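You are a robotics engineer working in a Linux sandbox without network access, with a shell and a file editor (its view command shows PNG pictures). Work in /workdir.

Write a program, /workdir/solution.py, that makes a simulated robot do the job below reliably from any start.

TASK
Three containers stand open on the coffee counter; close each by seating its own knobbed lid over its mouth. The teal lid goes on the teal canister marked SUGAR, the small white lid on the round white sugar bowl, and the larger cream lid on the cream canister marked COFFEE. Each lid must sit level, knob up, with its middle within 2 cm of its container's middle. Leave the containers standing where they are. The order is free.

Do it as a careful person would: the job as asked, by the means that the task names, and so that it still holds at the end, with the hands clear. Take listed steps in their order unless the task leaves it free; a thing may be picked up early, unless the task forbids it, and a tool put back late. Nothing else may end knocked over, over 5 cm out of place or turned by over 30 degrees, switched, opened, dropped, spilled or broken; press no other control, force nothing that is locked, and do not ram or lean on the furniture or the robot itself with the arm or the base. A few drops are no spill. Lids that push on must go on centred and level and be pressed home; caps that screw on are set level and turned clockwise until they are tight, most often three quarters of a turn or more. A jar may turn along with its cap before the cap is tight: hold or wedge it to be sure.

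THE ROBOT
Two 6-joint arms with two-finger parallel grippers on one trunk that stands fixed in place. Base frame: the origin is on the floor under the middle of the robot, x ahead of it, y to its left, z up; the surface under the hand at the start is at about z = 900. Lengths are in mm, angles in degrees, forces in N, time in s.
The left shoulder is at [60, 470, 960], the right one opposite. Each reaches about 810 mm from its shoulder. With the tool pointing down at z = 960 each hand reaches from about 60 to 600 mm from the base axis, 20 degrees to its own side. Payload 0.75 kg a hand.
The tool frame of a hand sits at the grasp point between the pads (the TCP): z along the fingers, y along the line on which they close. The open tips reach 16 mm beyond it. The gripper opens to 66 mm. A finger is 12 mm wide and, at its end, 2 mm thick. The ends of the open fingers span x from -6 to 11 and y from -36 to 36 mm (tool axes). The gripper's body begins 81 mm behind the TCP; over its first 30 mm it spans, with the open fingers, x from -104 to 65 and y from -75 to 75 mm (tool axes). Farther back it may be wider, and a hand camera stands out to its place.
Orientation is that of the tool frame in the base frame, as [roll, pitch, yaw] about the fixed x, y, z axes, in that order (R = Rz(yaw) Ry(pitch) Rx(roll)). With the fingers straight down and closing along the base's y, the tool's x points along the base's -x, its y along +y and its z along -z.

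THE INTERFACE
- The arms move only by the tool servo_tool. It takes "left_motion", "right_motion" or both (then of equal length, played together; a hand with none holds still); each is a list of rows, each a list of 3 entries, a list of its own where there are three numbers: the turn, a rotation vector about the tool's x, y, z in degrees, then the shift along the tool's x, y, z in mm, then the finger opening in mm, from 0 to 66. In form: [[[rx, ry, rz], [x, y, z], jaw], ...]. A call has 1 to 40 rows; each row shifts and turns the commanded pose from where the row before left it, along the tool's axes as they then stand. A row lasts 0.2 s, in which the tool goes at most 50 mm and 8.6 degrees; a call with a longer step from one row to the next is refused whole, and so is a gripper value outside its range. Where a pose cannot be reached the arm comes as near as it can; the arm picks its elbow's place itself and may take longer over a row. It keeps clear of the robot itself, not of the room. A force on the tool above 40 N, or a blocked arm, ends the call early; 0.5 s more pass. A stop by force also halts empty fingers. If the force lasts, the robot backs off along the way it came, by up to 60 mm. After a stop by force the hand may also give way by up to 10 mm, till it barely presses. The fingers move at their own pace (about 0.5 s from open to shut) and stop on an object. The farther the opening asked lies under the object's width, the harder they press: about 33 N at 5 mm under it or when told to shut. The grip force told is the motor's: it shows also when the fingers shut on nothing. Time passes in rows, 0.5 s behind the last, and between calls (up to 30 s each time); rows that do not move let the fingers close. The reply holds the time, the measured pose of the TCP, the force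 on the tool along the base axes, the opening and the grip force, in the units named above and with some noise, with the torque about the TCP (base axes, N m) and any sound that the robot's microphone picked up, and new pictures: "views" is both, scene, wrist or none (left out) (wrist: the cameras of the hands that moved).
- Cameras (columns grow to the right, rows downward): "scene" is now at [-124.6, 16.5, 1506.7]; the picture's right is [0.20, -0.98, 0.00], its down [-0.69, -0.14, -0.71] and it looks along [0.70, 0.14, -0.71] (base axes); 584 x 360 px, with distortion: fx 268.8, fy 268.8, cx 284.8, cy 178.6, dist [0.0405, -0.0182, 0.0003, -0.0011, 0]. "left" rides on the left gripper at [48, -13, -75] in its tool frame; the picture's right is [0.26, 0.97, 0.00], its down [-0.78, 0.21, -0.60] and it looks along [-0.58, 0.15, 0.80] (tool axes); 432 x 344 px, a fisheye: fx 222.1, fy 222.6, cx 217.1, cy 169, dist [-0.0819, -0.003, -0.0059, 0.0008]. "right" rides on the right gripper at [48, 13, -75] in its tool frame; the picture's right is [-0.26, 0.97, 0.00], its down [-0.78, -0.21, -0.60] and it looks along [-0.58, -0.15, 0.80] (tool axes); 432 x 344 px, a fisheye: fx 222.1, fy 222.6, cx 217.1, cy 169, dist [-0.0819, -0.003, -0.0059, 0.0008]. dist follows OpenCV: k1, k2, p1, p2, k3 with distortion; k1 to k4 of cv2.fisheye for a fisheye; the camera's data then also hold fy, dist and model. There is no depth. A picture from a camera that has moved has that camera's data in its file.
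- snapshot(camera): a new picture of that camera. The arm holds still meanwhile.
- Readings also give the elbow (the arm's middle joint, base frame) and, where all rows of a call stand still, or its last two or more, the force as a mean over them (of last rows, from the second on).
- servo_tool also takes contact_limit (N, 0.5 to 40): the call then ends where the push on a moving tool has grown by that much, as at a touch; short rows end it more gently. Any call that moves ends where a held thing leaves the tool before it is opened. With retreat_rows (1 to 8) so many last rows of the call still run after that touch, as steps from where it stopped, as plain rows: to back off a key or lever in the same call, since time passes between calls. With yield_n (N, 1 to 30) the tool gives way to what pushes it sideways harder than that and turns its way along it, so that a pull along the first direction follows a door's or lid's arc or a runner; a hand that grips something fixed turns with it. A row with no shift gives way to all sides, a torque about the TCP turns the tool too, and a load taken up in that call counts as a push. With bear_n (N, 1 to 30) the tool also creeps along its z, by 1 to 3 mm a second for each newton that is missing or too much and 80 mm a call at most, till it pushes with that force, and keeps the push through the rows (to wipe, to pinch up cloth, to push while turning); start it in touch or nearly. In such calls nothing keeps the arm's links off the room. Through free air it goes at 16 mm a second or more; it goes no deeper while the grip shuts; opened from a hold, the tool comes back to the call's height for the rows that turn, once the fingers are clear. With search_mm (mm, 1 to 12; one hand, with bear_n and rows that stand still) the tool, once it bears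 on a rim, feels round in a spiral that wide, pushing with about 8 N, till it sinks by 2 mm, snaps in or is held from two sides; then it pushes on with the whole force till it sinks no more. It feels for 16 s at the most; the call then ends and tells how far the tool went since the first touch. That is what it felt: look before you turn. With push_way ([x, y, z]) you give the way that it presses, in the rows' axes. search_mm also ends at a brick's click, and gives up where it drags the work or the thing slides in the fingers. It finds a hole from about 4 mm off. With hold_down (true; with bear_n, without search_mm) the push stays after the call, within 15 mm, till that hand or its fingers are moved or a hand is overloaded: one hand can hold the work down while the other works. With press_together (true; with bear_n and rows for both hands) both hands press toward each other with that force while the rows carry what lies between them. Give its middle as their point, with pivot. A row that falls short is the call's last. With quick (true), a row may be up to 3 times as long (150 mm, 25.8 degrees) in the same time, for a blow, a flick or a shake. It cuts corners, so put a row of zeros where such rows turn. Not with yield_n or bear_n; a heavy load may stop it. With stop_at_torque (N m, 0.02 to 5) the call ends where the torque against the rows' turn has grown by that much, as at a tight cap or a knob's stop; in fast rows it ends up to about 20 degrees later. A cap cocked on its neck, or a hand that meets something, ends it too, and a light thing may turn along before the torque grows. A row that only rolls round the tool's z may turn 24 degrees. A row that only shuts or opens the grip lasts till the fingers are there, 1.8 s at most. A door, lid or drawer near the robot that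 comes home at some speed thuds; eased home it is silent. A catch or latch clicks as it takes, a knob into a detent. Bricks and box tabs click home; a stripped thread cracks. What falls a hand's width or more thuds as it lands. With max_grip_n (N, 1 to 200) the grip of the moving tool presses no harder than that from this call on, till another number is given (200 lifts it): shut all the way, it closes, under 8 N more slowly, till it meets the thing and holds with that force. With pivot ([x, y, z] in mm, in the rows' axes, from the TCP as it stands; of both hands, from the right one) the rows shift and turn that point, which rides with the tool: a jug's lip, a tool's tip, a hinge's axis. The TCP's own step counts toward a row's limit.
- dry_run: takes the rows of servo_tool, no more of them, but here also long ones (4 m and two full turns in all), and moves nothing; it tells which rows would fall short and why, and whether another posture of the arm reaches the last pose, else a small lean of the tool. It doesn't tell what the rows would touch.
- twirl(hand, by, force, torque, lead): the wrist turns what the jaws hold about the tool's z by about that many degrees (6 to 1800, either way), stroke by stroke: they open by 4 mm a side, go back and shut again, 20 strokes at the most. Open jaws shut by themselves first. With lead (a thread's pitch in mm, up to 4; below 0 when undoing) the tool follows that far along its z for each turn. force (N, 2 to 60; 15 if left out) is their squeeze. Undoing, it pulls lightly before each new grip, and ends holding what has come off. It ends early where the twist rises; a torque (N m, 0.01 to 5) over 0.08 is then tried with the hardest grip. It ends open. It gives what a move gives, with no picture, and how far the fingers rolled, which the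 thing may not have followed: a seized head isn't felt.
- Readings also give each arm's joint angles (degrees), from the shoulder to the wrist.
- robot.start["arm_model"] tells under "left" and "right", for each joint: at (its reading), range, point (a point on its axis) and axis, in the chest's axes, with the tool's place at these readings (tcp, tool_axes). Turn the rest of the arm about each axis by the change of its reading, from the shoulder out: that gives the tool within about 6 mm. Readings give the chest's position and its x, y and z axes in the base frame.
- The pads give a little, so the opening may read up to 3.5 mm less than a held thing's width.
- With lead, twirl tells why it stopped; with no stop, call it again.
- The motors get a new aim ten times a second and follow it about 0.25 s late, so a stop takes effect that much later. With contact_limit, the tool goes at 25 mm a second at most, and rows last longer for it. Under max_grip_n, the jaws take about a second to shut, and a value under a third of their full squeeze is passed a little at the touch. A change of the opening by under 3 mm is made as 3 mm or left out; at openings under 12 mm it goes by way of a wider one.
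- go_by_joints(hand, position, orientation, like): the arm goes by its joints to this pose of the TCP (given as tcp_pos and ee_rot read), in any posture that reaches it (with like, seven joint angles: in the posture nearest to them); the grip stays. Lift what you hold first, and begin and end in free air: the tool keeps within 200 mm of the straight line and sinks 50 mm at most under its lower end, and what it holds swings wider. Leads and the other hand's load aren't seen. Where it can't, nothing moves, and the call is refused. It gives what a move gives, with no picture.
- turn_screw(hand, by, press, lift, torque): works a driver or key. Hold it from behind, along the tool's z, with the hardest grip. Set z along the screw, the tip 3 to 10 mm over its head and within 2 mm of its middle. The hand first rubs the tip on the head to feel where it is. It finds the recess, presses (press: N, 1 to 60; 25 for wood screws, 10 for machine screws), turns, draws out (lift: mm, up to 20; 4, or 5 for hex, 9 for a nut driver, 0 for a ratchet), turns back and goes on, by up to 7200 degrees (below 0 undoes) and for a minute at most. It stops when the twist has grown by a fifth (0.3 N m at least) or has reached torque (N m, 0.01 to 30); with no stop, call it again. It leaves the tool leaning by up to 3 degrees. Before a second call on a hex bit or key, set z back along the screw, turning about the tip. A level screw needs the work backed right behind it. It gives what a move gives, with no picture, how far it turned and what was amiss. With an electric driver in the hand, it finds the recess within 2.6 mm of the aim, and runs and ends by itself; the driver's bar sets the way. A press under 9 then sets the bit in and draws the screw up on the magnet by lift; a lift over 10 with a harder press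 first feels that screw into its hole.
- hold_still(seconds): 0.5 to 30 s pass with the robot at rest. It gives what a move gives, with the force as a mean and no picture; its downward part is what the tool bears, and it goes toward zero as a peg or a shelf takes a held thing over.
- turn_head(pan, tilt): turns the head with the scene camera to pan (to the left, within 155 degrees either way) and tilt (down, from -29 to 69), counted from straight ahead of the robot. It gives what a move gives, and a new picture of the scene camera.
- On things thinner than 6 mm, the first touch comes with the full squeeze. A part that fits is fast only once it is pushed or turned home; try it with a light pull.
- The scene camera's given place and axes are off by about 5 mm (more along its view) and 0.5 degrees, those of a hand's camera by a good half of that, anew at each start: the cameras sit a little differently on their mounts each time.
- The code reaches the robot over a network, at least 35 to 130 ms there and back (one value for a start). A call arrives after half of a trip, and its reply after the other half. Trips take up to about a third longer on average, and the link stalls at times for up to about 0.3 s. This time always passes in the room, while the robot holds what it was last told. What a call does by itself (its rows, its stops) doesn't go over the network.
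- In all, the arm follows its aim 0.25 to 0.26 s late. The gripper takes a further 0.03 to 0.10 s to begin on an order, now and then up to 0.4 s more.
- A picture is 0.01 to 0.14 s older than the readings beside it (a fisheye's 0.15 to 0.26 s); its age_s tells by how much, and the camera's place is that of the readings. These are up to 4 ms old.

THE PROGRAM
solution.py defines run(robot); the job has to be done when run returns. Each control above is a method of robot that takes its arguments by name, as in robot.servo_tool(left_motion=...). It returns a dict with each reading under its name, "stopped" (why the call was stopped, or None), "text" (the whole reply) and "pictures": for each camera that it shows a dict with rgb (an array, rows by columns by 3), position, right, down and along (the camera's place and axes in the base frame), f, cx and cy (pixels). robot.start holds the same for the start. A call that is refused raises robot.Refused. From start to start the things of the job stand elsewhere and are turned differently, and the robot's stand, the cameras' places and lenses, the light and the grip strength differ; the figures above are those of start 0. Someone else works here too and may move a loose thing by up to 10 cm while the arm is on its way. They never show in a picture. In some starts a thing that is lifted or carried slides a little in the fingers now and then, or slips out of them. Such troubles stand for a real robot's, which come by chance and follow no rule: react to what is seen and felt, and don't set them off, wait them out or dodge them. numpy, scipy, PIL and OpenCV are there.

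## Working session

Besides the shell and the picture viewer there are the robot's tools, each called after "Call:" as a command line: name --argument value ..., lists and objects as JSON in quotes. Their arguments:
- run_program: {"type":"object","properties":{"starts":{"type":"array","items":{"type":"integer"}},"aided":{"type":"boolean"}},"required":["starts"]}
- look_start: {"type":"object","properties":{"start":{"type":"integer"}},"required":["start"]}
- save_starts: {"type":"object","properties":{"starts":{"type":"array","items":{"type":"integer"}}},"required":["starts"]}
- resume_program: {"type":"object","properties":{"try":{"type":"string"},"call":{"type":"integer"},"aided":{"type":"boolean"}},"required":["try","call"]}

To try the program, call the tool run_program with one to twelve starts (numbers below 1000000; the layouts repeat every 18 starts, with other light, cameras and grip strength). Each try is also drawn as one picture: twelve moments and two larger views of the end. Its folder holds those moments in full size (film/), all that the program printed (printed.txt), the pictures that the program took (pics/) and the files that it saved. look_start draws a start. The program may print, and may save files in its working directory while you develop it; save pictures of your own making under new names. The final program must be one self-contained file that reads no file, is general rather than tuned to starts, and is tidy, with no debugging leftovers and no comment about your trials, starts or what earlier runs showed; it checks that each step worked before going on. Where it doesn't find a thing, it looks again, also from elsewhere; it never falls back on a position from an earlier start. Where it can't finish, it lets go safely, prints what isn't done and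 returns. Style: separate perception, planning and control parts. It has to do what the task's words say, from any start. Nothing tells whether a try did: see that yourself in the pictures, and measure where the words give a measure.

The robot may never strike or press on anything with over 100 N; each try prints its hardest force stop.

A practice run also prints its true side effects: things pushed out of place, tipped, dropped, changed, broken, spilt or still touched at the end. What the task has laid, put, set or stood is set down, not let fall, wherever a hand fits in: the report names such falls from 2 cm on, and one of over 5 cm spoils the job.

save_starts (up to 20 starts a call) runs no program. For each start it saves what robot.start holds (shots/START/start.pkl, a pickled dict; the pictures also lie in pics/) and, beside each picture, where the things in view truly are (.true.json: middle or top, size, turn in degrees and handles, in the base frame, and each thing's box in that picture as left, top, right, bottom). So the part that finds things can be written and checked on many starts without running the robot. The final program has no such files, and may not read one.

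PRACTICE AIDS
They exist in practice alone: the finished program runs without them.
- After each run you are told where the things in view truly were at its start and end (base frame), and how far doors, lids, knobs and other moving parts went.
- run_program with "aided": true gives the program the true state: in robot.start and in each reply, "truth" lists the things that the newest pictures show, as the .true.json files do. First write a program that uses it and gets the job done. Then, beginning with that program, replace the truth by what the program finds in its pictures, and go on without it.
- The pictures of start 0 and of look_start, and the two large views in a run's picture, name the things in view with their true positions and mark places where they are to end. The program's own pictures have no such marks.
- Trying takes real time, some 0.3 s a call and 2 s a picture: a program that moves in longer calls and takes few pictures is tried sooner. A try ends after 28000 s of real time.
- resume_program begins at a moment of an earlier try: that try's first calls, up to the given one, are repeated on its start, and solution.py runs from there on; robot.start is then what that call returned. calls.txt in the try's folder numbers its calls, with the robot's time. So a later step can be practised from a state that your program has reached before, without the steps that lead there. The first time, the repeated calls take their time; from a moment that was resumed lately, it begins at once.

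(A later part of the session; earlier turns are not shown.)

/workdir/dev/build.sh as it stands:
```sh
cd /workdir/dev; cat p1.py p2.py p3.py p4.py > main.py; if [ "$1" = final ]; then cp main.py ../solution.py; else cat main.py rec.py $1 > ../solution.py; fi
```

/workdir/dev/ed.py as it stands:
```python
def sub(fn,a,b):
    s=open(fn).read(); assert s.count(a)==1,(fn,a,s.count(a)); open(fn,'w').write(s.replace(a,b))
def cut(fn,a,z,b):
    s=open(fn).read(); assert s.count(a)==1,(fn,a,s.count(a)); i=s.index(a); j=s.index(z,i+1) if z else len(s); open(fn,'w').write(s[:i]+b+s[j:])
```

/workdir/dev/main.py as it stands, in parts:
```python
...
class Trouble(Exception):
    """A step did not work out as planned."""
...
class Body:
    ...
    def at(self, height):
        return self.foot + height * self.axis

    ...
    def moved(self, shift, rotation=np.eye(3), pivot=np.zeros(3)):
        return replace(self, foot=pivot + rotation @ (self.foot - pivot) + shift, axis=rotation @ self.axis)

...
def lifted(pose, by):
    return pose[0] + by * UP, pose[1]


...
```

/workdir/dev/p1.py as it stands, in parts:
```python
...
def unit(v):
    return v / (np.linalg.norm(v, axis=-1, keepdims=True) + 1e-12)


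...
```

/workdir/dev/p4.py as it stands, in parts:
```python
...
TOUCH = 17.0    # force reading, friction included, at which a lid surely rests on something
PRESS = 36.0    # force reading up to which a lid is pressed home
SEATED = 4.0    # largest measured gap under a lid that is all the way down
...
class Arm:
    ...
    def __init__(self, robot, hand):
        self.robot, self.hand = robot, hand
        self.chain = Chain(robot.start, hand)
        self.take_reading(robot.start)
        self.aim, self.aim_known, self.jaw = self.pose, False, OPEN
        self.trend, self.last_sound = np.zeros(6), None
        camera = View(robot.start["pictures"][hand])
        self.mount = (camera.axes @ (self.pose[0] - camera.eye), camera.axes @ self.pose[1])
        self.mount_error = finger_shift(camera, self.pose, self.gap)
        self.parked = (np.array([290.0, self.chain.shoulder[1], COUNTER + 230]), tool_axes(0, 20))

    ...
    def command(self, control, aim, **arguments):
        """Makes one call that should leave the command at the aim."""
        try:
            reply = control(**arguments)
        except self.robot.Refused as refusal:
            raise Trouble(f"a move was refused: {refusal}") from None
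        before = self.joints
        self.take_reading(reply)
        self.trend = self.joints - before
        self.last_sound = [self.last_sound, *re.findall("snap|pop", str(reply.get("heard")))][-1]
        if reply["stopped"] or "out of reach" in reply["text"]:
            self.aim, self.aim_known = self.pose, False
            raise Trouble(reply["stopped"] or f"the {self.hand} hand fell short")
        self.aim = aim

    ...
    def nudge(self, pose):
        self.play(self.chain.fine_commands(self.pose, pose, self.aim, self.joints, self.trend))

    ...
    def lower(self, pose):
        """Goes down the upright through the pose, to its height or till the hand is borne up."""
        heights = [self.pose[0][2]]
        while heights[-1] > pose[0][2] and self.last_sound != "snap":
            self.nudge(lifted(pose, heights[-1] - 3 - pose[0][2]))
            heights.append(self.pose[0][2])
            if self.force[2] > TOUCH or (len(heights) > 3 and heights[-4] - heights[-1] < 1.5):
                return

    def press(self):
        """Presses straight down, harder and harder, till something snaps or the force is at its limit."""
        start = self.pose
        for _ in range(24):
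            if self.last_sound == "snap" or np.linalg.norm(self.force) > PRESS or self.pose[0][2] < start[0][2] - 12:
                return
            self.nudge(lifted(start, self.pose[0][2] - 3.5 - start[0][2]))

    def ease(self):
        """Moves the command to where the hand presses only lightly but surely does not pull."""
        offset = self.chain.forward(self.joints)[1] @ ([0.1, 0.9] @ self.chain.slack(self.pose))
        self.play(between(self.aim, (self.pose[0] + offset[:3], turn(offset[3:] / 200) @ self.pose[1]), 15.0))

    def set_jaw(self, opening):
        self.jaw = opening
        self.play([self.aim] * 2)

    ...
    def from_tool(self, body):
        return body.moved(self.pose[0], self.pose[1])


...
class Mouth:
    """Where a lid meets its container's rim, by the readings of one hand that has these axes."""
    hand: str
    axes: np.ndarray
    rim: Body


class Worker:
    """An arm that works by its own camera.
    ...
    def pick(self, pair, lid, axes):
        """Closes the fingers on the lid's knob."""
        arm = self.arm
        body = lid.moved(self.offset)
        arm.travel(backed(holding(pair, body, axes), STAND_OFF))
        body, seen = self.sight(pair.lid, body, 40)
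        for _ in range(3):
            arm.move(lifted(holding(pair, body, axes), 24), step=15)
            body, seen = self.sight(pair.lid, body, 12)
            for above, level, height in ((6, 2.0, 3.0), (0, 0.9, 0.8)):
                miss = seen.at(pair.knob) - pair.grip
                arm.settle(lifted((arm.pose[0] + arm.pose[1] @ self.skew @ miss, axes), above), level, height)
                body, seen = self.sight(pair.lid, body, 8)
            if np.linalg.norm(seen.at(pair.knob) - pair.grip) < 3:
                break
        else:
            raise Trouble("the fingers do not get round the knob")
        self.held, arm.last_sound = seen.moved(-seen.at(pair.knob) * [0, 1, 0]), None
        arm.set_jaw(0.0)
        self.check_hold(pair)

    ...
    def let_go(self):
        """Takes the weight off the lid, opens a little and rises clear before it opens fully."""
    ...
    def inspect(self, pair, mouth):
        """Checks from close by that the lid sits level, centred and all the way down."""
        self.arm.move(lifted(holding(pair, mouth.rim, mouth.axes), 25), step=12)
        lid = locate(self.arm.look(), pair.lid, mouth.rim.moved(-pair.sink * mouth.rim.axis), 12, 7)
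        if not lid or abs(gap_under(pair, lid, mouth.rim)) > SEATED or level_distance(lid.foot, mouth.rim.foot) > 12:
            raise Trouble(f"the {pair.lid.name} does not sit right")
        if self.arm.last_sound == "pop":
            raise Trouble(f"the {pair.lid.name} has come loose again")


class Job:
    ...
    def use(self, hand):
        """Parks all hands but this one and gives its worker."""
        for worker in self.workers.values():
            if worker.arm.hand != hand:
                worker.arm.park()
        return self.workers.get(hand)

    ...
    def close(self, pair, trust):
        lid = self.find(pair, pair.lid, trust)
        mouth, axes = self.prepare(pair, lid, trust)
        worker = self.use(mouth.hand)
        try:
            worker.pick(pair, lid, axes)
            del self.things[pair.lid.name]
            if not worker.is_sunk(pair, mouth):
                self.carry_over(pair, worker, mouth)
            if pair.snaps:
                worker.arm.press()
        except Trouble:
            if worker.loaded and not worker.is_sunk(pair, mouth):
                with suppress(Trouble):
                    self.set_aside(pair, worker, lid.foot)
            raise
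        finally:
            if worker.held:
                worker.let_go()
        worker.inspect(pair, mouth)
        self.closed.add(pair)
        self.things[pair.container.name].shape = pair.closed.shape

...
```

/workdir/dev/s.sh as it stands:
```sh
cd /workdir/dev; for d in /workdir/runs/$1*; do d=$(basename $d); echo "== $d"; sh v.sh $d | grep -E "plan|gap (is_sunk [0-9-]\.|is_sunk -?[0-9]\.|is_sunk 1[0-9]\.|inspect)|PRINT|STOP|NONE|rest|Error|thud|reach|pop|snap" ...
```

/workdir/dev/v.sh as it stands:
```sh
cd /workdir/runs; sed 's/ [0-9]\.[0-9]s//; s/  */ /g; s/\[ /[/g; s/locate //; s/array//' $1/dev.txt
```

View /workdir/runs/013_start8/film.png

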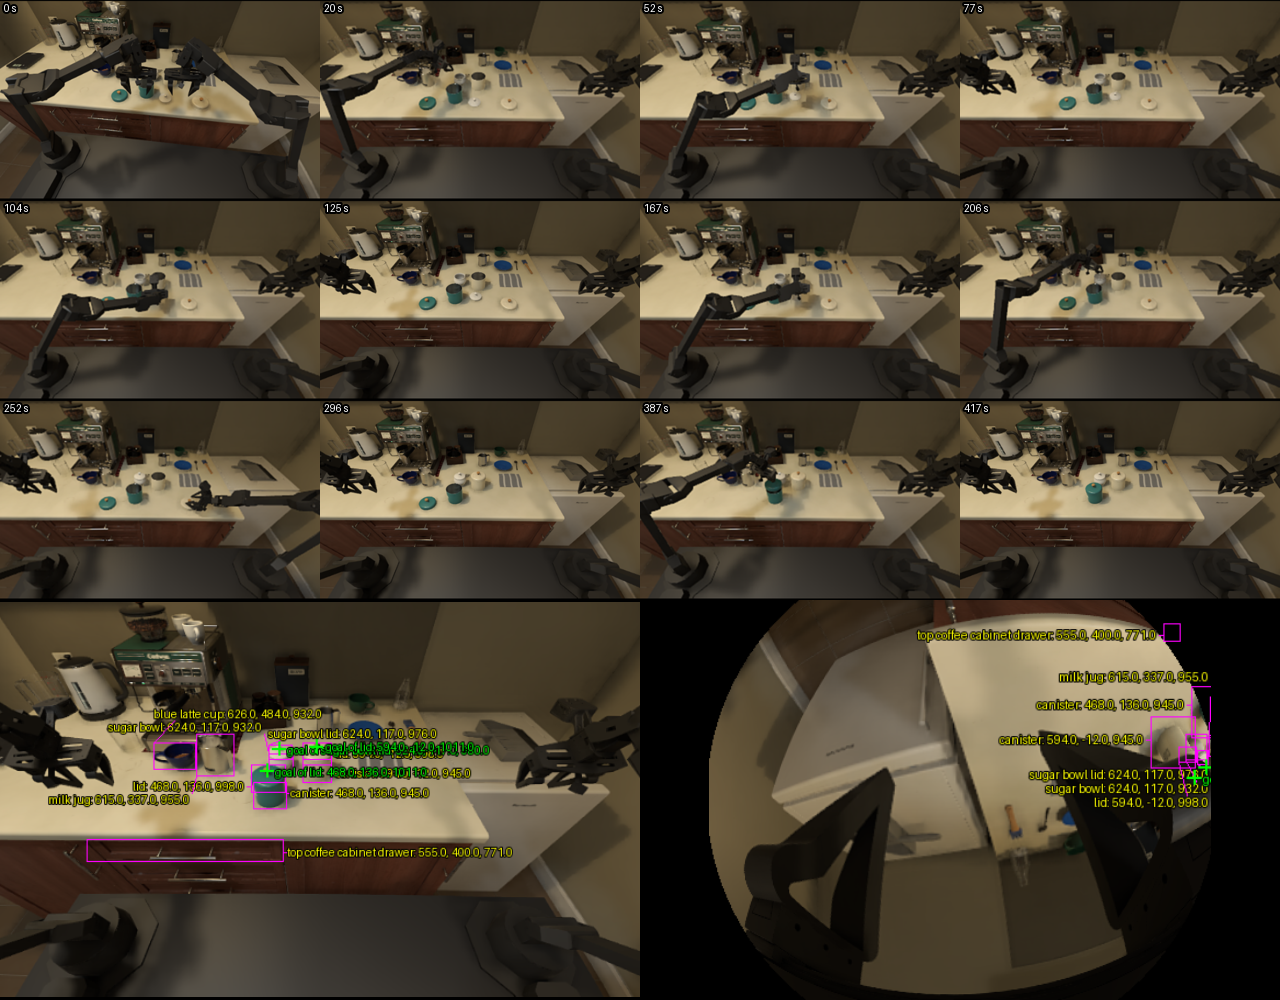

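```bash
cd /workdir/dev && python3 - <<'E'
from ed import *
sub('p4.py','''        self.trend, self.last_sound = np.zeros(6), None
''','''        self.trend, self.pressed_home = np.zeros(6), False
''')
sub('p4.py','''        self.last_sound = [self.last_sound, *re.findall("snap|pop", str(reply.get("heard")))][-1]
''','''        for sound in re.findall("snap|pop", str(reply.get("heard"))):
            self.pressed_home = sound == "snap"
''')
sub('p4.py','''and self.last_sound != "snap":''','''and not self.pressed_home:''')
cut('p4.py','''    def press(self):''','''    def ease(self):''','''    def press(self):
        """Presses straight down, harder and harder: a little beyond a snap, or else as hard as any fit needs."""
        start = self.pose
        for _ in range(24):
            if self.force[2] > (TOUCH if self.pressed_home else PRESS):
                self.pressed_home = True
                return
            if self.pose[0][2] < start[0][2] - 12:
                return
            self.nudge(lifted(start, self.pose[0][2] - 3.5 - start[0][2]))

''')
sub('p4.py','''PRESS = 36.0 ''','''PRESS = 33.0 ''')
sub('p4.py','''self.held, arm.last_sound = seen.moved(-seen.at(pair.knob) * [0, 1, 0]), None''','''self.held = seen.moved(-seen.at(pair.knob) * [0, 1, 0])''')
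sub('p4.py','''        if self.arm.last_sound == "pop":
            raise Trouble(f"the {pair.lid.name} has come loose again")
''','''        if pair.snaps and not mouth.pressed_home:
            raise Trouble(f"the {pair.lid.name} has not snapped home")
''')
sub('p4.py','''    axes: np.ndarray
    rim: Body
''','''    axes: np.ndarray
    rim: Body
    pressed_home: bool = False
''')
sub('p4.py','''        worker = self.use(mouth.hand)
        try:
''','''        worker = self.use(mouth.hand)
        worker.arm.pressed_home = mouth.pressed_home
        try:
''')
sub('p4.py','''                worker.let_go()
        worker.inspect''','''                worker.let_go()
            mouth.pressed_home = worker.arm.pressed_home
        worker.inspect''')
E
sh build.sh; python3 -c "import main"; grep -n "last_sound" main.py
```

```text
(no output)
```

Call:
run_program --starts '[8,26,44,23,41,27]' --aided true

```text
start 8: the program ran to its end; ended at 247 s after 149 calls; force stops 0; side effects: none; picture: runs/014_start8/film.png
truly, at the start (base frame, mm): lid middle [420.0, 300.0, 922.0], turned -90.0 degrees; canister middle [466.0, 135.0, 945.0], turned -172.0 degrees; sugar bowl lid middle [433.0, 12.0, 918.0], turned -22.0 degrees; sugar bowl middle [624.0, 117.0, 932.0], turned -78.0 degrees; lid middle [420.0, -200.0, 922.0], turned -90.0 degrees; canister middle [593.0, -12.0, 945.0], turned 14.0 degrees
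truly, at the end (base frame, mm): lid middle [467.0, 134.0, 998.0], turned -106.0 degrees; canister middle [467.0, 134.0, 945.0], turned -172.0 degrees; sugar bowl lid middle [624.0, 117.0, 976.0], turned -61.0 degrees; sugar bowl middle [625.0, 117.0, 932.0], turned -78.0 degrees; lid middle [595.0, -11.0, 998.0], turned -100.0 degrees; canister middle [595.0, -11.0, 945.0], turned 13.0 degrees; blue latte cup middle [626.0, 484.0, 932.0], turned 110.0 degrees; milk jug middle [615.0, 337.0, 955.0], turned -118.0 degrees; top coffee cabinet drawer middle [555.0, 400.0, 771.0], slid to 0.0 (shut 0.0, open 475.0)
truly, parts that move: steam wand turns from 0 (shut) to 45 (open) degrees: -0 at the start, -0 to -0 on the way, -0 at the end; two-cup button slides from 0 (shut) to 2 (open) mm: -0 at the start, -0 to -0 on the way, -0 at the end; steam dial turns from 0 (shut) to 60 (open) degrees: 0 at the start, 0 to 0 on the way, 0 at the end; one-cup button slides from 0 (shut) to 2 (open) mm: -0 at the start, -0 to -0 on the way, -0 at the end; program button slides from 0 (shut) to 2 (open) mm: -0 at the start, -0 to -0 on the way, -0 at the end; dose dial turns from 0 (shut) to 60 (open) degrees: 60 at the start, 60 to 60 on the way, 60 at the end; top coffee cabinet drawer slides from 0 (shut) to 475 (open) mm: 0 at the start, 0 to 0 on the way, 0 at the end; right cupboard door turns from 0 (shut) to 108 (open) degrees: 0 at the start, 0 to 0 on the way, 0 at the end

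start 26: the program ran to its end; ended at 273 s after 166 calls; force stops 0; side effects: none; picture: runs/014_start26/film.png
truly, at the start (base frame, mm): lid middle [420.0, 300.0, 922.0], turned -90.0 degrees; canister middle [466.0, 135.0, 945.0], turned -172.0 degrees; sugar bowl lid middle [433.0, 12.0, 918.0], turned -22.0 degrees; sugar bowl middle [624.0, 117.0, 932.0], turned -78.0 degrees; lid middle [420.0, -200.0, 922.0], turned -90.0 degrees; canister middle [593.0, -12.0, 945.0], turned 14.0 degrees; milk jug middle [615.0, 337.0, 955.0], turned -118.0 degrees
truly, at the end (base frame, mm): lid middle [470.0, 135.0, 997.0], turned -106.0 degrees; canister middle [471.0, 136.0, 945.0], turned -172.0 degrees; sugar bowl lid middle [625.0, 116.0, 976.0], turned -63.0 degrees; sugar bowl middle [625.0, 116.0, 932.0], turned -78.0 degrees; lid middle [594.0, -11.0, 998.0], turned -100.0 degrees; canister middle [594.0, -11.0, 945.0], turned 13.0 degrees; blue latte cup middle [626.0, 484.0, 932.0], turned 110.0 degrees; milk jug middle [615.0, 337.0, 955.0], turned -118.0 degrees; top coffee cabinet drawer middle [555.0, 400.0, 771.0], slid to 0.0 (shut 0.0, open 475.0)
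truly, parts that move: top coffee cabinet drawer slides from 0 (shut) to 475 (open) mm: 0 at the start, 0 to 0 on the way, 0 at the end; steam wand turns from 0 (shut) to 45 (open) degrees: -0 at the start, -0 to -0 on the way, -0 at the end; two-cup button slides from 0 (shut) to 2 (open) mm: -0 at the start, -0 to -0 on the way, -0 at the end; steam dial turns from 0 (shut) to 60 (open) degrees: 0 at the start, 0 to 0 on the way, 0 at the end; one-cup button slides from 0 (shut) to 2 (open) mm: -0 at the start, -0 to -0 on the way, -0 at the end; program button slides from 0 (shut) to 2 (open) mm: -0 at the start, -0 to -0 on the way, -0 at the end; dose dial turns from 0 (shut) to 60 (open) degrees: 60 at the start, 60 to 60 on the way, 60 at the end; right cupboard door turns from 0 (shut) to 108 (open) degrees: 0 at the start, 0 to 0 on the way, 0 at the end

start 44: the program ran to its end; ended at 263 s after 155 calls; force stops 0; side effects: none; picture: runs/014_start44/film.png
truly, at the start (base frame, mm): lid middle [420.0, 300.0, 922.0], turned -90.0 degrees; canister middle [466.0, 135.0, 945.0], turned -172.0 degrees; sugar bowl lid middle [433.0, 12.0, 918.0], turned -22.0 degrees; sugar bowl middle [624.0, 117.0, 932.0], turned -79.0 degrees; lid middle [420.0, -200.0, 922.0], turned -90.0 degrees; canister middle [593.0, -12.0, 945.0], turned 14.0 degrees; milk jug middle [615.0, 336.0, 955.0], turned -118.0 degrees
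truly, at the end (base frame, mm): lid middle [471.0, 135.0, 997.0], turned -105.0 degrees; canister middle [471.0, 135.0, 945.0], turned -171.0 degrees; sugar bowl lid middle [625.0, 117.0, 976.0], turned -64.0 degrees; sugar bowl middle [625.0, 116.0, 932.0], turned -78.0 degrees; lid middle [594.0, -9.0, 998.0], turned -100.0 degrees; canister middle [594.0, -9.0, 945.0], turned 13.0 degrees; blue latte cup middle [626.0, 484.0, 932.0], turned 110.0 degrees; milk jug middle [615.0, 336.0, 955.0], turned -118.0 degrees; top coffee cabinet drawer middle [555.0, 400.0, 771.0], slid to 0.0 (shut 0.0, open 475.0)
truly, parts that move: steam wand turns from 0 (shut) to 45 (open) degrees: -0 at the start, -0 to -0 on the way, -0 at the end; two-cup button slides from 0 (shut) to 2 (open) mm: -0 at the start, -0 to -0 on the way, -0 at the end; steam dial turns from 0 (shut) to 60 (open) degrees: 0 at the start, 0 to 0 on the way, 0 at the end; one-cup button slides from 0 (shut) to 2 (open) mm: -0 at the start, -0 to -0 on the way, -0 at the end; program button slides from 0 (shut) to 2 (open) mm: -0 at the start, -0 to -0 on the way, -0 at the end; dose dial turns from 0 (shut) to 60 (open) degrees: 60 at the start, 60 to 60 on the way, 60 at the end; top coffee cabinet drawer slides from 0 (shut) to 475 (open) mm: 0 at the start, 0 to 0 on the way, 0 at the end; right cupboard door turns from 0 (shut) to 108 (open) degrees: 0 at the start, 0 to 0 on the way, 0 at the end

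start 23: the program ran to its end; ended at 251 s after 151 calls; force stops 0; side effects: none; picture: runs/014_start23/film.png
truly, at the start (base frame, mm): lid middle [320.0, 200.0, 922.0], turned -90.0 degrees; canister middle [513.0, 75.0, 945.0], turned -80.0 degrees; sugar bowl lid middle [278.0, -86.0, 918.0], turned -104.0 degrees; sugar bowl middle [516.0, -67.0, 932.0], turned -115.0 degrees; lid middle [320.0, -300.0, 922.0], turned -90.0 degrees; canister middle [519.0, -200.0, 945.0], turned 75.0 degrees; milk jug middle [515.0, 237.0, 955.0], turned -118.0 degrees; bar cloth middle [568.0, -353.0, 901.0], its own corners [[489.0, -268.0, 901.0], [484.0, -427.0, 901.0], [643.0, -434.0, 903.0], [648.0, -275.0, 901.0]], 100% lying open; steam wand middle [657.0, 254.0, 1097.0], turned to -0.0 degrees (shut 0.0, open 45.0); blue latte cup middle [526.0, 384.0, 932.0], turned 110.0 degrees
truly, at the end (base frame, mm): lid middle [517.0, 77.0, 998.0], turned -85.0 degrees; canister middle [517.0, 77.0, 945.0], turned -79.0 degrees; sugar bowl lid middle [517.0, -67.0, 976.0], turned -107.0 degrees; sugar bowl middle [516.0, -67.0, 932.0], turned -115.0 degrees; lid middle [522.0, -203.0, 997.0], turned -93.0 degrees; canister middle [522.0, -204.0, 945.0], turned 75.0 degrees; blue latte cup middle [526.0, 384.0, 932.0], turned 110.0 degrees; grind button middle [646.0, 424.0, 1168.0], slid to -0.0 (shut 0.0, open 2.0); dose dial middle [643.0, 381.0, 1176.0], turned to 60.0 degrees (shut 0.0, open 60.0); power button middle [652.0, 424.0, 1192.0], slid to -0.0 (shut 0.0, open 2.0); milk jug middle [515.0, 237.0, 955.0], turned -118.0 degrees; bar cloth middle [568.0, -353.0, 901.0], its own corners [[489.0, -268.0, 901.0], [484.0, -427.0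, 901.0], [643.0, -434.0, 903.0], [648.0, -275.0, 901.0]], 100% lying open; program button middle [649.0, 336.0, 1180.0], slid to -0.0 (shut 0.0, open 2.0); one-cup button middle [649.0, 305.0, 1180.0], slid to -0.0 (shut 0.0, open 2.0); portafilter middle [635.0, 336.0, 1104.0], turned -104.0 degrees; two-cup button middle [649.0, 274.0, 1180.0], slid to -0.0 (shut 0.0, open 2.0)
truly, parts that move: steam wand turns from 0 (shut) to 45 (open) degrees: -0 at the start, -0 to -0 on the way, -0 at the end; grind button slides from 0 (shut) to 2 (open) mm: -0 at the start, -0 to -0 on the way, -0 at the end; dose dial turns from 0 (shut) to 60 (open) degrees: 60 at the start, 60 to 60 on the way, 60 at the end; power button slides from 0 (shut) to 2 (open) mm: -0 at the start, -0 to -0 on the way, -0 at the end; program button slides from 0 (shut) to 2 (open) mm: -0 at the start, -0 to -0 on the way, -0 at the end; one-cup button slides from 0 (shut) to 2 (open) mm: -0 at the start, -0 to -0 on the way, -0 at the end; two-cup button slides from 0 (shut) to 2 (open) mm: -0 at the start, -0 to -0 on the way, -0 at the end; steam dial turns from 0 (shut) to 60 (open) degrees: 0 at the start, 0 to 0 on the way, 0 at the end

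start 41: the program ran to its end; ended at 232 s after 140 calls; force stops 0; side effects: none; picture: runs/014_start41/film.png
truly, at the start (base frame, mm): lid middle [320.0, 200.0, 922.0], turned -90.0 degrees; canister middle [513.0, 75.0, 945.0], turned -80.0 degrees; sugar bowl lid middle [278.0, -86.0, 918.0], turned -104.0 degrees; sugar bowl middle [516.0, -67.0, 932.0], turned -115.0 degrees; lid middle [320.0, -300.0, 922.0], turned -90.0 degrees; canister middle [519.0, -200.0, 945.0], turned 75.0 degrees; milk jug middle [515.0, 237.0, 955.0], turned -118.0 degrees; bar cloth middle [568.0, -353.0, 901.0], its own corners [[489.0, -268.0, 901.0], [484.0, -427.0, 901.0], [643.0, -434.0, 903.0], [648.0, -275.0, 901.0]], 100% lying open; steam wand middle [657.0, 254.0, 1097.0], turned to -0.0 degrees (shut 0.0, open 45.0); two-cup button middle [649.0, 274.0, 1180.0], slid to -0.0 (shut 0.0, open 2.0); blue latte cup middle [526.0, 384.0, 932.0], turned 110.0 degrees
truly, at the end (base frame, mm): lid middle [517.0, 76.0, 998.0], turned -86.0 degrees; canister middle [517.0, 76.0, 945.0], turned -80.0 degrees; sugar bowl lid middle [517.0, -66.0, 976.0], turned -109.0 degrees; sugar bowl middle [516.0, -67.0, 932.0], turned -115.0 degrees; lid middle [522.0, -201.0, 997.0], turned -93.0 degrees; canister middle [522.0, -201.0, 945.0], turned 76.0 degrees; blue latte cup middle [526.0, 384.0, 932.0], turned 110.0 degrees; grind button middle [646.0, 424.0, 1168.0], slid to -0.0 (shut 0.0, open 2.0); dose dial middle [643.0, 381.0, 1176.0], turned to 60.0 degrees (shut 0.0, open 60.0); power button middle [652.0, 424.0, 1192.0], slid to -0.0 (shut 0.0, open 2.0); milk jug middle [515.0, 237.0, 955.0], turned -118.0 degrees; bar cloth middle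 [568.0, -353.0, 901.0], its own corners [[489.0, -268.0, 901.0], [484.0, -427.0, 901.0], [643.0, -434.0, 903.0], [648.0, -275.0, 901.0]], 100% lying open; program button middle [649.0, 336.0, 1180.0], slid to -0.0 (shut 0.0, open 2.0); one-cup button middle [649.0, 305.0, 1180.0], slid to -0.0 (shut 0.0, open 2.0); portafilter middle [635.0, 336.0, 1104.0], turned -104.0 degrees; two-cup button middle [649.0, 274.0, 1180.0], slid to -0.0 (shut 0.0, open 2.0)
truly, parts that move: steam wand turns from 0 (shut) to 45 (open) degrees: -0 at the start, -0 to -0 on the way, -0 at the end; two-cup button slides from 0 (shut) to 2 (open) mm: -0 at the start, -0 to -0 on the way, -0 at the end; grind button slides from 0 (shut) to 2 (open) mm: -0 at the start, -0 to -0 on the way, -0 at the end; dose dial turns from 0 (shut) to 60 (open) degrees: 60 at the start, 60 to 60 on the way, 60 at the end; power button slides from 0 (shut) to 2 (open) mm: -0 at the start, -0 to -0 on the way, -0 at the end; program button slides from 0 (shut) to 2 (open) mm: -0 at the start, -0 to -0 on the way, -0 at the end; one-cup button slides from 0 (shut) to 2 (open) mm: -0 at the start, -0 to -0 on the way, -0 at the end; steam dial turns from 0 (shut) to 60 (open) degrees: 0 at the start, 0 to 0 on the way, 0 at the end

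start 27: the program ran to its end; ended at 235 s after 143 calls; force stops 0; side effects: none; picture: runs/014_start27/film.png
truly, at the start (base frame, mm): lid middle [320.0, 200.0, 922.0], turned -90.0 degrees; canister middle [363.0, -6.0, 945.0], turned 58.0 degrees; sugar bowl lid middle [283.0, -169.0, 918.0], turned -122.0 degrees; sugar bowl middle [498.0, -55.0, 932.0], turned -171.0 degrees; lid middle [320.0, -300.0, 922.0], turned -90.0 degrees; canister middle [485.0, -198.0, 945.0], turned 156.0 degrees; milk jug middle [515.0, 237.0, 955.0], turned -118.0 degrees; bar cloth middle [568.0, -353.0, 901.0], its own corners [[489.0, -268.0, 901.0], [484.0, -427.0, 901.0], [643.0, -434.0, 903.0], [648.0, -275.0, 901.0]], 100% lying open; steam wand middle [657.0, 254.0, 1097.0], turned to -0.0 degrees (shut 0.0, open 45.0); two-cup button middle [649.0, 274.0, 1180.0], slid to -0.0 (shut 0.0, open 2.0); blue latte cup middle [526.0, 384.0, 932.0], turned 110.0 degrees; one-cup button middle [649.0, 305.0, 1180.0], slid to -0.0 (shut 0.0, open 2.0)
truly, at the end (base frame, mm): lid middle [366.0, -6.0, 998.0], turned -102.0 degrees; canister middle [366.0, -6.0, 945.0], turned 58.0 degrees; sugar bowl lid middle [498.0, -55.0, 976.0], turned -135.0 degrees; sugar bowl middle [498.0, -55.0, 932.0], turned -171.0 degrees; lid middle [488.0, -200.0, 998.0], turned -92.0 degrees; canister middle [488.0, -200.0, 945.0], turned 156.0 degrees; blue latte cup middle [526.0, 384.0, 932.0], turned 110.0 degrees; grind button middle [646.0, 424.0, 1168.0], slid to -0.0 (shut 0.0, open 2.0); milk jug middle [515.0, 237.0, 955.0], turned -118.0 degrees; dose dial middle [643.0, 381.0, 1176.0], turned to 60.0 degrees (shut 0.0, open 60.0); power button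 middle [652.0, 424.0, 1192.0], slid to -0.0 (shut 0.0, open 2.0); bar cloth middle [568.0, -353.0, 901.0], its own corners [[489.0, -268.0, 901.0], [484.0, -427.0, 901.0], [643.0, -434.0, 903.0], [648.0, -275.0, 901.0]], 100% lying open; program button middle [649.0, 336.0, 1180.0], slid to -0.0 (shut 0.0, open 2.0); one-cup button middle [649.0, 305.0, 1180.0], slid to -0.0 (shut 0.0, open 2.0); portafilter middle [635.0, 336.0, 1104.0], turned -104.0 degrees; two-cup button middle [649.0, 274.0, 1180.0], slid to -0.0 (shut 0.0, open 2.0)
truly, parts that move: steam wand turns from 0 (shut) to 45 (open) degrees: -0 at the start, -0 to -0 on the way, -0 at the end; two-cup button slides from 0 (shut) to 2 (open) mm: -0 at the start, -0 to -0 on the way, -0 at the end; one-cup button slides from 0 (shut) to 2 (open) mm: -0 at the start, -0 to -0 on the way, -0 at the end; grind button slides from 0 (shut) to 2 (open) mm: -0 at the start, -0 to -0 on the way, -0 at the end; dose dial turns from 0 (shut) to 60 (open) degrees: 60 at the start, 60 to 60 on the way, 60 at the end; power button slides from 0 (shut) to 2 (open) mm: -0 at the start, -0 to -0 on the way, -0 at the end; program button slides from 0 (shut) to 2 (open) mm: -0 at the start, -0 to -0 on the way, -0 at the end; steam dial turns from 0 (shut) to 60 (open) degrees: 0 at the start, 0 to 0 on the way, 0 at the end
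```

```bash
cd /workdir/dev && sh s.sh 014 | sed 's/TEXT heard: //g; s/ \[[-0-9. ]*\]|/|/g' | cut -c1-230; sh v.sh 014_start26 | grep -E "press|snap|lower" | tail -22
```

```text
== 014_start23
 5 plan white lid ('right', 30, 1.1, [0, 15]) t 11.90| 42 sunk -0.20 1.28| 47 insp -1.92 1.07 [2.5 -0.7 -2.5]
  plan cream lid ('right', 30, 0.0, [0, 0]) t 85.30| 86 snap| 87 sunk 0.52 0.28| 98 insp -0.44 0.70 [3.5 -4.9 -0.7]
  plan teal lid ('left', 36, 0.3, [0, 0]) t 166.70|136 snap|137 sunk 0.25 0.90|149 insp -0.59 0.72|
== 014_start26
 5 plan white lid ('left', 54, 6.6, [45, -15]) t 11.90| 44 sunk 6.86 4.58| 57 sunk 0.00 0.59| 62 insp -0.79 0.18 [0.6 1.8 -0.8]
  plan cream lid ('right', 60, 4.9, [15, 0]) t 106.20|102 snap|103 sunk 1.29 0.58|118 insp 0.18 1.04 [0.8 1. -0.8]
  plan teal lid ('left', 30, 0.0, [0, 0]) t 202.90|157 snap|158 sunk 0.26 0.40|164 insp -0.39 0.98|
== 014_start27
 5 plan white lid ('right', 30, 2.0, [15, 15]) t 12.40| 40 sunk 1.99 0.48| 45 insp 1.11 1.52 [1.2 0.9 0.1]
  plan cream lid ('right', 30, 0.0, [0, 0]) t 82.30| 85 snap| 86 sunk 1.14 0.97| 93 insp 0.45 1.06 [5.1 -2.9 -0.3]
  plan teal lid ('left', 30, 0.0, [0, 0]) t 156.60|132 snap|133 sunk 0.32 1.37|141 insp -0.48 0.29|
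== 014_start41
 5 plan white lid ('right', 30, 1.2, [0, 15]) t 12.40| 39 sunk 0.36 1.30| 44 insp -1.40 0.53 [1.8 -0.9 -1.6]
  plan cream lid ('right', 30, 0.0, [0, 0]) t 81.00| 84 snap| 85 sunk 1.03 1.00| 93 insp -0.85 0.85 [3.9 -3.5 -1.3]
  plan teal lid ('left', 36, 0.3, [0, 0]) t 157.70|129 snap|130 sunk 1.87 1.69|138 insp -0.51 1.04|
== 014_start44
 5 plan white lid ('left', 42, 6.2, [45, -15]) t 12.20| 39 sunk 0.61 1.15| 44 insp -1.14 0.23 [1.8 1.9 -1.1]
  plan cream lid ('right', 60, 4.4, [15, 0]) t 82.30| 85 snap| 86 sunk 1.58 0.97|101 insp 0.15 0.95 [0.9 2.6 -0.7]
  plan teal lid ('left', 30, 0.0, [0, 0]) t 181.20|140 snap|141 sunk 0.61 0.84|153 insp -0.80 0.50|
== 014_start8
 5 plan white lid ('left', 48, 6.6, [45, -15]) t 12.70| 43 sunk -0.08 0.88| 48 insp 0.18 0.80 [1.8 1.8 -0.1]
  plan cream lid ('right', 60, 4.1, [15, 0]) t 87.50| 85 snap| 86 sunk 0.67 0.48|100 insp 0.12 1.38 [2.4 1.9 -1.2]
  plan teal lid ('left', 30, 0.0, [0, 0]) t 176.20|139 snap|140 sunk 0.87 0.76|147 insp -0.17 0.48|
100 lower [-0.1 0. -1.3] [-1.4 2. 7.9] [5. 4. 5.] 1017.60
101 lower [0.4 0.3 3. ] [0.2 -0.8 4.9] [6. 4. 7.] 1017.60
102 TEXT heard: snap
102 lower [1.2 -0.1 1.2] [-1. -0.6 3.7] [11. 8. 9.] 1015.80
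104 press [0.6 0.1 3.1] [-1.5 -0.8 -2. ] [9. 7. 9.] 1015.40
105 press [0.6 0.1 3.5] [-1.6 -1.4 -5.5] [15. 14. 13.] 1015.40
106 press [-0.1 -0.5 3.8] [0.2 0.6 -1.9] [-13. -14. -0.] 1015.70
107 press [-0.2 -0.4 3.4] [0.6 1.2 -6.6] [-9. -6. 8.] 1015.60
108 press [0.4 -0.1 3.5] [0.1 1.5 -10.1] [5. 4. 11.] 1015.60
109 press [0.9 0.6 3.2] [0.1 1.8 -9.2] [-18. -14. 5.] 1015.30
110 press [0.9 0.6 3.5] [-1.7 0.4 -16.4] [4. 5. 13.] 1015.30
111 press [0.9 0.5 3.5] [-2.4 -0.5 -19.8] [-5. -4. 10.] 1015.30
112 press [0.5 0.2 3.6] [-3. -0.7 -23.4] [9. 7. 15.] 1015.40
113 press [-0. -0. 3.8] [-3.1 -0.7 -27.1] [9. 8. 18.] 1015.70
152 lower [-0.2 -0.6 0.3] [0.1 1.7 4.4] [3. -4. 6.] 1038.50
153 lower [-0.6 -0.1 -0.8] [0.7 1.8 5.2] [4. -4. 7.] 1034.70
154 lower [-0.6 -0. 0.2] [1.3 1.8 5. ] [4. -4. 7.] 1031.90
155 lower [0.4 -0.1 0.5] [1.1 1.8 3. ] [1. -3. 7.] 1029.40
156 lower [0.5 -0.3 0.1] [-1.1 0.1 2.9] [1. 0. 6.] 1026.50
157 TEXT heard: snap
157 lower [0.6 -0.1 -0.1] [-1.7 0.2 3. ] [8. -6. 9.] 1023.40
159 press [0.7 -1.4 3.1] [-2.4 1.6 -2.5] [11. -7. 18.] 1023.40
```

```bash
cd /workdir/dev && cat > inj.py <<'E'

# ---- fault injection: lose each lid once, some way short of its container
_rng = np.random.default_rng()
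_lost = set()
_bring = Worker.bring
def _bring_lossy(s, pair, goal, axes, bodies):
    if pair in _lost: return _bring(s, pair, goal, axes, bodies)
    _lost.add(pair)
    d = float(_rng.choice([3, 6, 12, 22]))
    back = unit((s.arm.from_tool(s.held).foot - goal.foot) * [1, 1, 0])
    _bring(s, pair, goal.moved(d * back), axes, bodies)
    s.arm.set_jaw(30.0); s.arm.set_jaw(0.0)
    raise Trouble(f"INJECTED loss {d}")
Worker.bring = _bring_lossy
E
sh build.sh inj.py
```

```text
(no output)
```

Call:
run_program --starts '[0,1,7]' --aided true

```text
start 0: the program ran to its end; ended at 426 s after 243 calls; force stops 0; side effects: none; picture: runs/015_start0/film.png
truly, at the start (base frame, mm): lid middle [370.0, 250.0, 922.0], turned -90.0 degrees; canister middle [460.0, 160.0, 945.0], turned -90.0 degrees; sugar bowl lid middle [408.0, -125.0, 918.0], turned -157.0 degrees; sugar bowl middle [522.0, 24.0, 932.0], turned 129.0 degrees; lid middle [370.0, -250.0, 922.0], turned -90.0 degrees; canister middle [569.0, -149.0, 945.0], turned 87.0 degrees; milk jug middle [565.0, 286.0, 955.0], turned -118.0 degrees; bar cloth middle [618.0, -303.0, 901.0], its own corners [[539.0, -218.0, 901.0], [534.0, -377.0, 901.0], [693.0, -384.0, 903.0], [698.0, -225.0, 901.0]], 100% lying open
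truly, at the end (base frame, mm): lid middle [460.0, 157.0, 998.0], turned -92.0 degrees; canister middle [460.0, 157.0, 945.0], turned -90.0 degrees; sugar bowl lid middle [526.0, 25.0, 976.0], turned -119.0 degrees; sugar bowl middle [526.0, 24.0, 932.0], turned 129.0 degrees; lid middle [572.0, -151.0, 997.0], turned -94.0 degrees; canister middle [571.0, -150.0, 945.0], turned 86.0 degrees; blue latte cup middle [576.0, 434.0, 932.0], turned 110.0 degrees; milk jug middle [565.0, 286.0, 955.0], turned -118.0 degrees; dose dial middle [693.0, 431.0, 1176.0], turned to 60.0 degrees (shut 0.0, open 60.0); grind button middle [696.0, 474.0, 1168.0], slid to -0.0 (shut 0.0, open 2.0); power button middle [702.0, 474.0, 1192.0], slid to -0.0 (shut 0.0, open 2.0); program button middle [699.0, 386.0, 1180.0], slid to -0.0 (shut 0.0, open 2.0); one-cup button middle [699.0, 355.0, 1180.0], slid to -0.0 (shut 0.0, open 2.0); top coffee cabinet drawer middle [505.0, 350.0, 771.0], slid to 0.0 (shut 0.0, open 475.0); two-cup button middle [699.0, 324.0, 1180.0], slid to -0.0 (shut 0.0, open 2.0); bar cloth middle [618.0, -303.0, 901.0], its own corners [[539.0, -218.0, 901.0], [534.0, -377.0, 901.0], [693.0, -384.0, 903.0], [698.0, -225.0, 901.0]], 100% lying open
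truly, parts that move: grind button slides from 0 (shut) to 2 (open) mm: -0 at the start, -0 to -0 on the way, -0 at the end; dose dial turns from 0 (shut) to 60 (open) degrees: 60 at the start, 60 to 60 on the way, 60 at the end; power button slides from 0 (shut) to 2 (open) mm: -0 at the start, -0 to -0 on the way, -0 at the end; program button slides from 0 (shut) to 2 (open) mm: -0 at the start, -0 to -0 on the way, -0 at the end; one-cup button slides from 0 (shut) to 2 (open) mm: -0 at the start, -0 to -0 on the way, -0 at the end; two-cup button slides from 0 (shut) to 2 (open) mm: -0 at the start, -0 to -0 on the way, -0 at the end; top coffee cabinet drawer slides from 0 (shut) to 475 (open) mm: 0 at the start, 0 to 0 on the way, 0 at the end; steam wand turns from 0 (shut) to 45 (open) degrees: -0 at the start, -0 to -0 on the way, -0 at the end
sugar bowl: stopped in row 10 (left hand): the held thing left the tool; the commanded pose is now the measure
COFFEE canister: INJECTED loss 3.0
SUGAR canister: stopped in row 8 (left hand): the held thing left the tool; the commanded pose is now the meas

start 1: the program ran to its end; ended at 597 s after 277 calls; force stops 0; side effects: canister/cap was dropped, not set down; picture: runs/015_start1/film.png
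truly, at the start (base frame, mm): lid middle [370.0, 250.0, 922.0], turned -90.0 degrees; canister middle [564.0, 130.0, 945.0], turned 5.0 degrees; sugar bowl lid middle [334.0, 51.0, 918.0], turned 53.0 degrees; sugar bowl middle [465.0, -14.0, 932.0], turned -147.0 degrees; lid middle [370.0, -250.0, 922.0], turned -90.0 degrees; canister middle [502.0, -152.0, 945.0], turned 174.0 degrees; milk jug middle [565.0, 287.0, 955.0], turned -118.0 degrees
truly, at the end (base frame, mm): lid middle [405.0, 238.0, 922.0], turned -147.0 degrees; canister middle [564.0, 130.0, 945.0], turned 5.0 degrees; sugar bowl lid middle [466.0, -15.0, 976.0], turned 76.0 degrees; sugar bowl middle [466.0, -15.0, 932.0], turned -147.0 degrees; lid middle [503.0, -158.0, 998.0], turned -88.0 degrees; canister middle [503.0, -158.0, 945.0], turned 178.0 degrees; blue latte cup middle [576.0, 434.0, 932.0], turned 110.0 degrees; milk jug middle [565.0, 287.0, 955.0], turned -118.0 degrees; dose dial middle [693.0, 431.0, 1176.0], turned to 60.0 degrees (shut 0.0, open 60.0); grind button middle [696.0, 474.0, 1168.0], slid to -0.0 (shut 0.0, open 2.0); power button middle [702.0, 474.0, 1192.0], slid to -0.0 (shut 0.0, open 2.0); program button middle [699.0, 386.0, 1180.0], slid to -0.0 (shut 0.0, open 2.0); one-cup button middle [699.0, 355.0, 1180.0], slid to -0.0 (shut 0.0, open 2.0); bar cloth middle [618.0, -303.0, 901.0], its own corners [[539.0, -218.0, 901.0], [534.0, -377.0, 901.0], [693.0, -384.0, 903.0], [698.0, -225.0, 901.0]], 100% lying open; top coffee cabinet drawer middle [505.0, 350.0, 771.0], slid to 0.0 (shut 0.0, open 475.0); two-cup button middle [699.0, 324.0, 1180.0], slid to -0.0 (shut 0.0, open 2.0)
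truly, parts that move: dose dial turns from 0 (shut) to 60 (open) degrees: 60 at the start, 60 to 60 on the way, 60 at the end; grind button slides from 0 (shut) to 2 (open) mm: -0 at the start, -0 to -0 on the way, -0 at the end; power button slides from 0 (shut) to 2 (open) mm: -0 at the start, -0 to -0 on the way, -0 at the end; program button slides from 0 (shut) to 2 (open) mm: -0 at the start, -0 to -0 on the way, -0 at the end; one-cup button slides from 0 (shut) to 2 (open) mm: -0 at the start, -0 to -0 on the way, -0 at the end; two-cup button slides from 0 (shut) to 2 (open) mm: -0 at the start, -0 to -0 on the way, -0 at the end; top coffee cabinet drawer slides from 0 (shut) to 475 (open) mm: 0 at the start, 0 to 0 on the way, 0 at the end; steam wand turns from 0 (shut) to 45 (open) degrees: -0 at the start, -0 to -0 on the way, -0 at the end
sugar bowl: INJECTED loss 12.0
sugar bowl: there is no free way to carry the lid
COFFEE canister: INJECTED loss 3.0
SUGAR canister: INJECTED loss 22.0
SUGAR canister: the teal lid is not found
SUGAR canister: the teal lid is not found
SUGAR canister: the teal lid is not found
SUGAR canister: the teal lid is not found
SUGAR canister: the teal lid is not found
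Not done: the SUGAR canister is not closed with the teal lid.

start 7: the program ran to its end; ended at 435 s after 222 calls; force stops 0; side effects: canister/cap was dropped, not set down; picture: runs/015_start7/film.png
truly, at the start (base frame, mm): lid middle [370.0, 200.0, 922.0], turned -90.0 degrees; canister middle [429.0, 84.0, 945.0], turned 96.0 degrees; sugar bowl lid middle [311.0, -74.0, 918.0], turned 59.0 degrees; sugar bowl middle [597.0, -19.0, 932.0], turned 134.0 degrees; lid middle [370.0, -300.0, 922.0], turned -90.0 degrees; canister middle [542.0, -192.0, 945.0], turned 19.0 degrees; milk jug middle [565.0, 236.0, 955.0], turned -118.0 degrees; bar cloth middle [618.0, -353.0, 901.0], its own corners [[539.0, -268.0, 901.0], [534.0, -427.0, 901.0], [693.0, -434.0, 903.0], [698.0, -275.0, 901.0]], 100% lying open
truly, at the end (base frame, mm): lid middle [303.0, 263.0, 922.0], turned 166.0 degrees; canister middle [429.0, 84.0, 945.0], turned 96.0 degrees; sugar bowl lid middle [598.0, -17.0, 976.0], turned -7.0 degrees; sugar bowl middle [598.0, -18.0, 932.0], turned 134.0 degrees; lid middle [542.0, -189.0, 998.0], turned -69.0 degrees; canister middle [542.0, -189.0, 945.0], turned 20.0 degrees; blue latte cup middle [576.0, 384.0, 932.0], turned 110.0 degrees; milk jug middle [565.0, 236.0, 955.0], turned -118.0 degrees; grind button middle [696.0, 424.0, 1168.0], slid to -0.0 (shut 0.0, open 2.0); dose dial middle [693.0, 381.0, 1176.0], turned to 60.0 degrees (shut 0.0, open 60.0); bar cloth middle [618.0, -353.0, 901.0], its own corners [[539.0, -268.0, 901.0], [534.0, -427.0, 901.0], [693.0, -434.0, 903.0], [698.0, -275.0, 901.0]], 100% lying open; power button middle [702.0, 424.0, 1192.0], slid to -0.0 (shut 0.0,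 open 2.0); program button middle [699.0, 336.0, 1180.0], slid to -0.0 (shut 0.0, open 2.0); one-cup button middle [699.0, 305.0, 1180.0], slid to -0.0 (shut 0.0, open 2.0); top coffee cabinet drawer middle [505.0, 300.0, 771.0], slid to 0.0 (shut 0.0, open 475.0)
truly, parts that move: grind button slides from 0 (shut) to 2 (open) mm: -0 at the start, -0 to -0 on the way, -0 at the end; dose dial turns from 0 (shut) to 60 (open) degrees: 60 at the start, 60 to 60 on the way, 60 at the end; power button slides from 0 (shut) to 2 (open) mm: -0 at the start, -0 to -0 on the way, -0 at the end; program button slides from 0 (shut) to 2 (open) mm: -0 at the start, -0 to -0 on the way, -0 at the end; one-cup button slides from 0 (shut) to 2 (open) mm: -0 at the start, -0 to -0 on the way, -0 at the end; steam wand turns from 0 (shut) to 45 (open) degrees: -0 at the start, -0 to -0 on the way, -0 at the end; steam dial turns from 0 (shut) to 60 (open) degrees: 0 at the start, 0 to 0 on the way, 0 at the end; two-cup button slides from 0 (shut) to 2 (open) mm: -0 at the start, -0 to -0 on the way, -0 at the end
sugar bowl: stopped in row 7 (right hand): the held thing left the tool; the commanded pose is now the measure
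COFFEE canister: stopped in row 8 (right hand): the held thing left the tool; the commanded pose is now the me
SUGAR canister: INJECTED loss 22.0
SUGAR canister: the teal lid is not found
SUGAR canister: the teal lid is not found
SUGAR canister: the teal lid is not found
SUGAR canister: the teal lid is not found
SUGAR canister: the teal lid is not found
Not done: the SUGAR canister is not closed with the teal lid.
```

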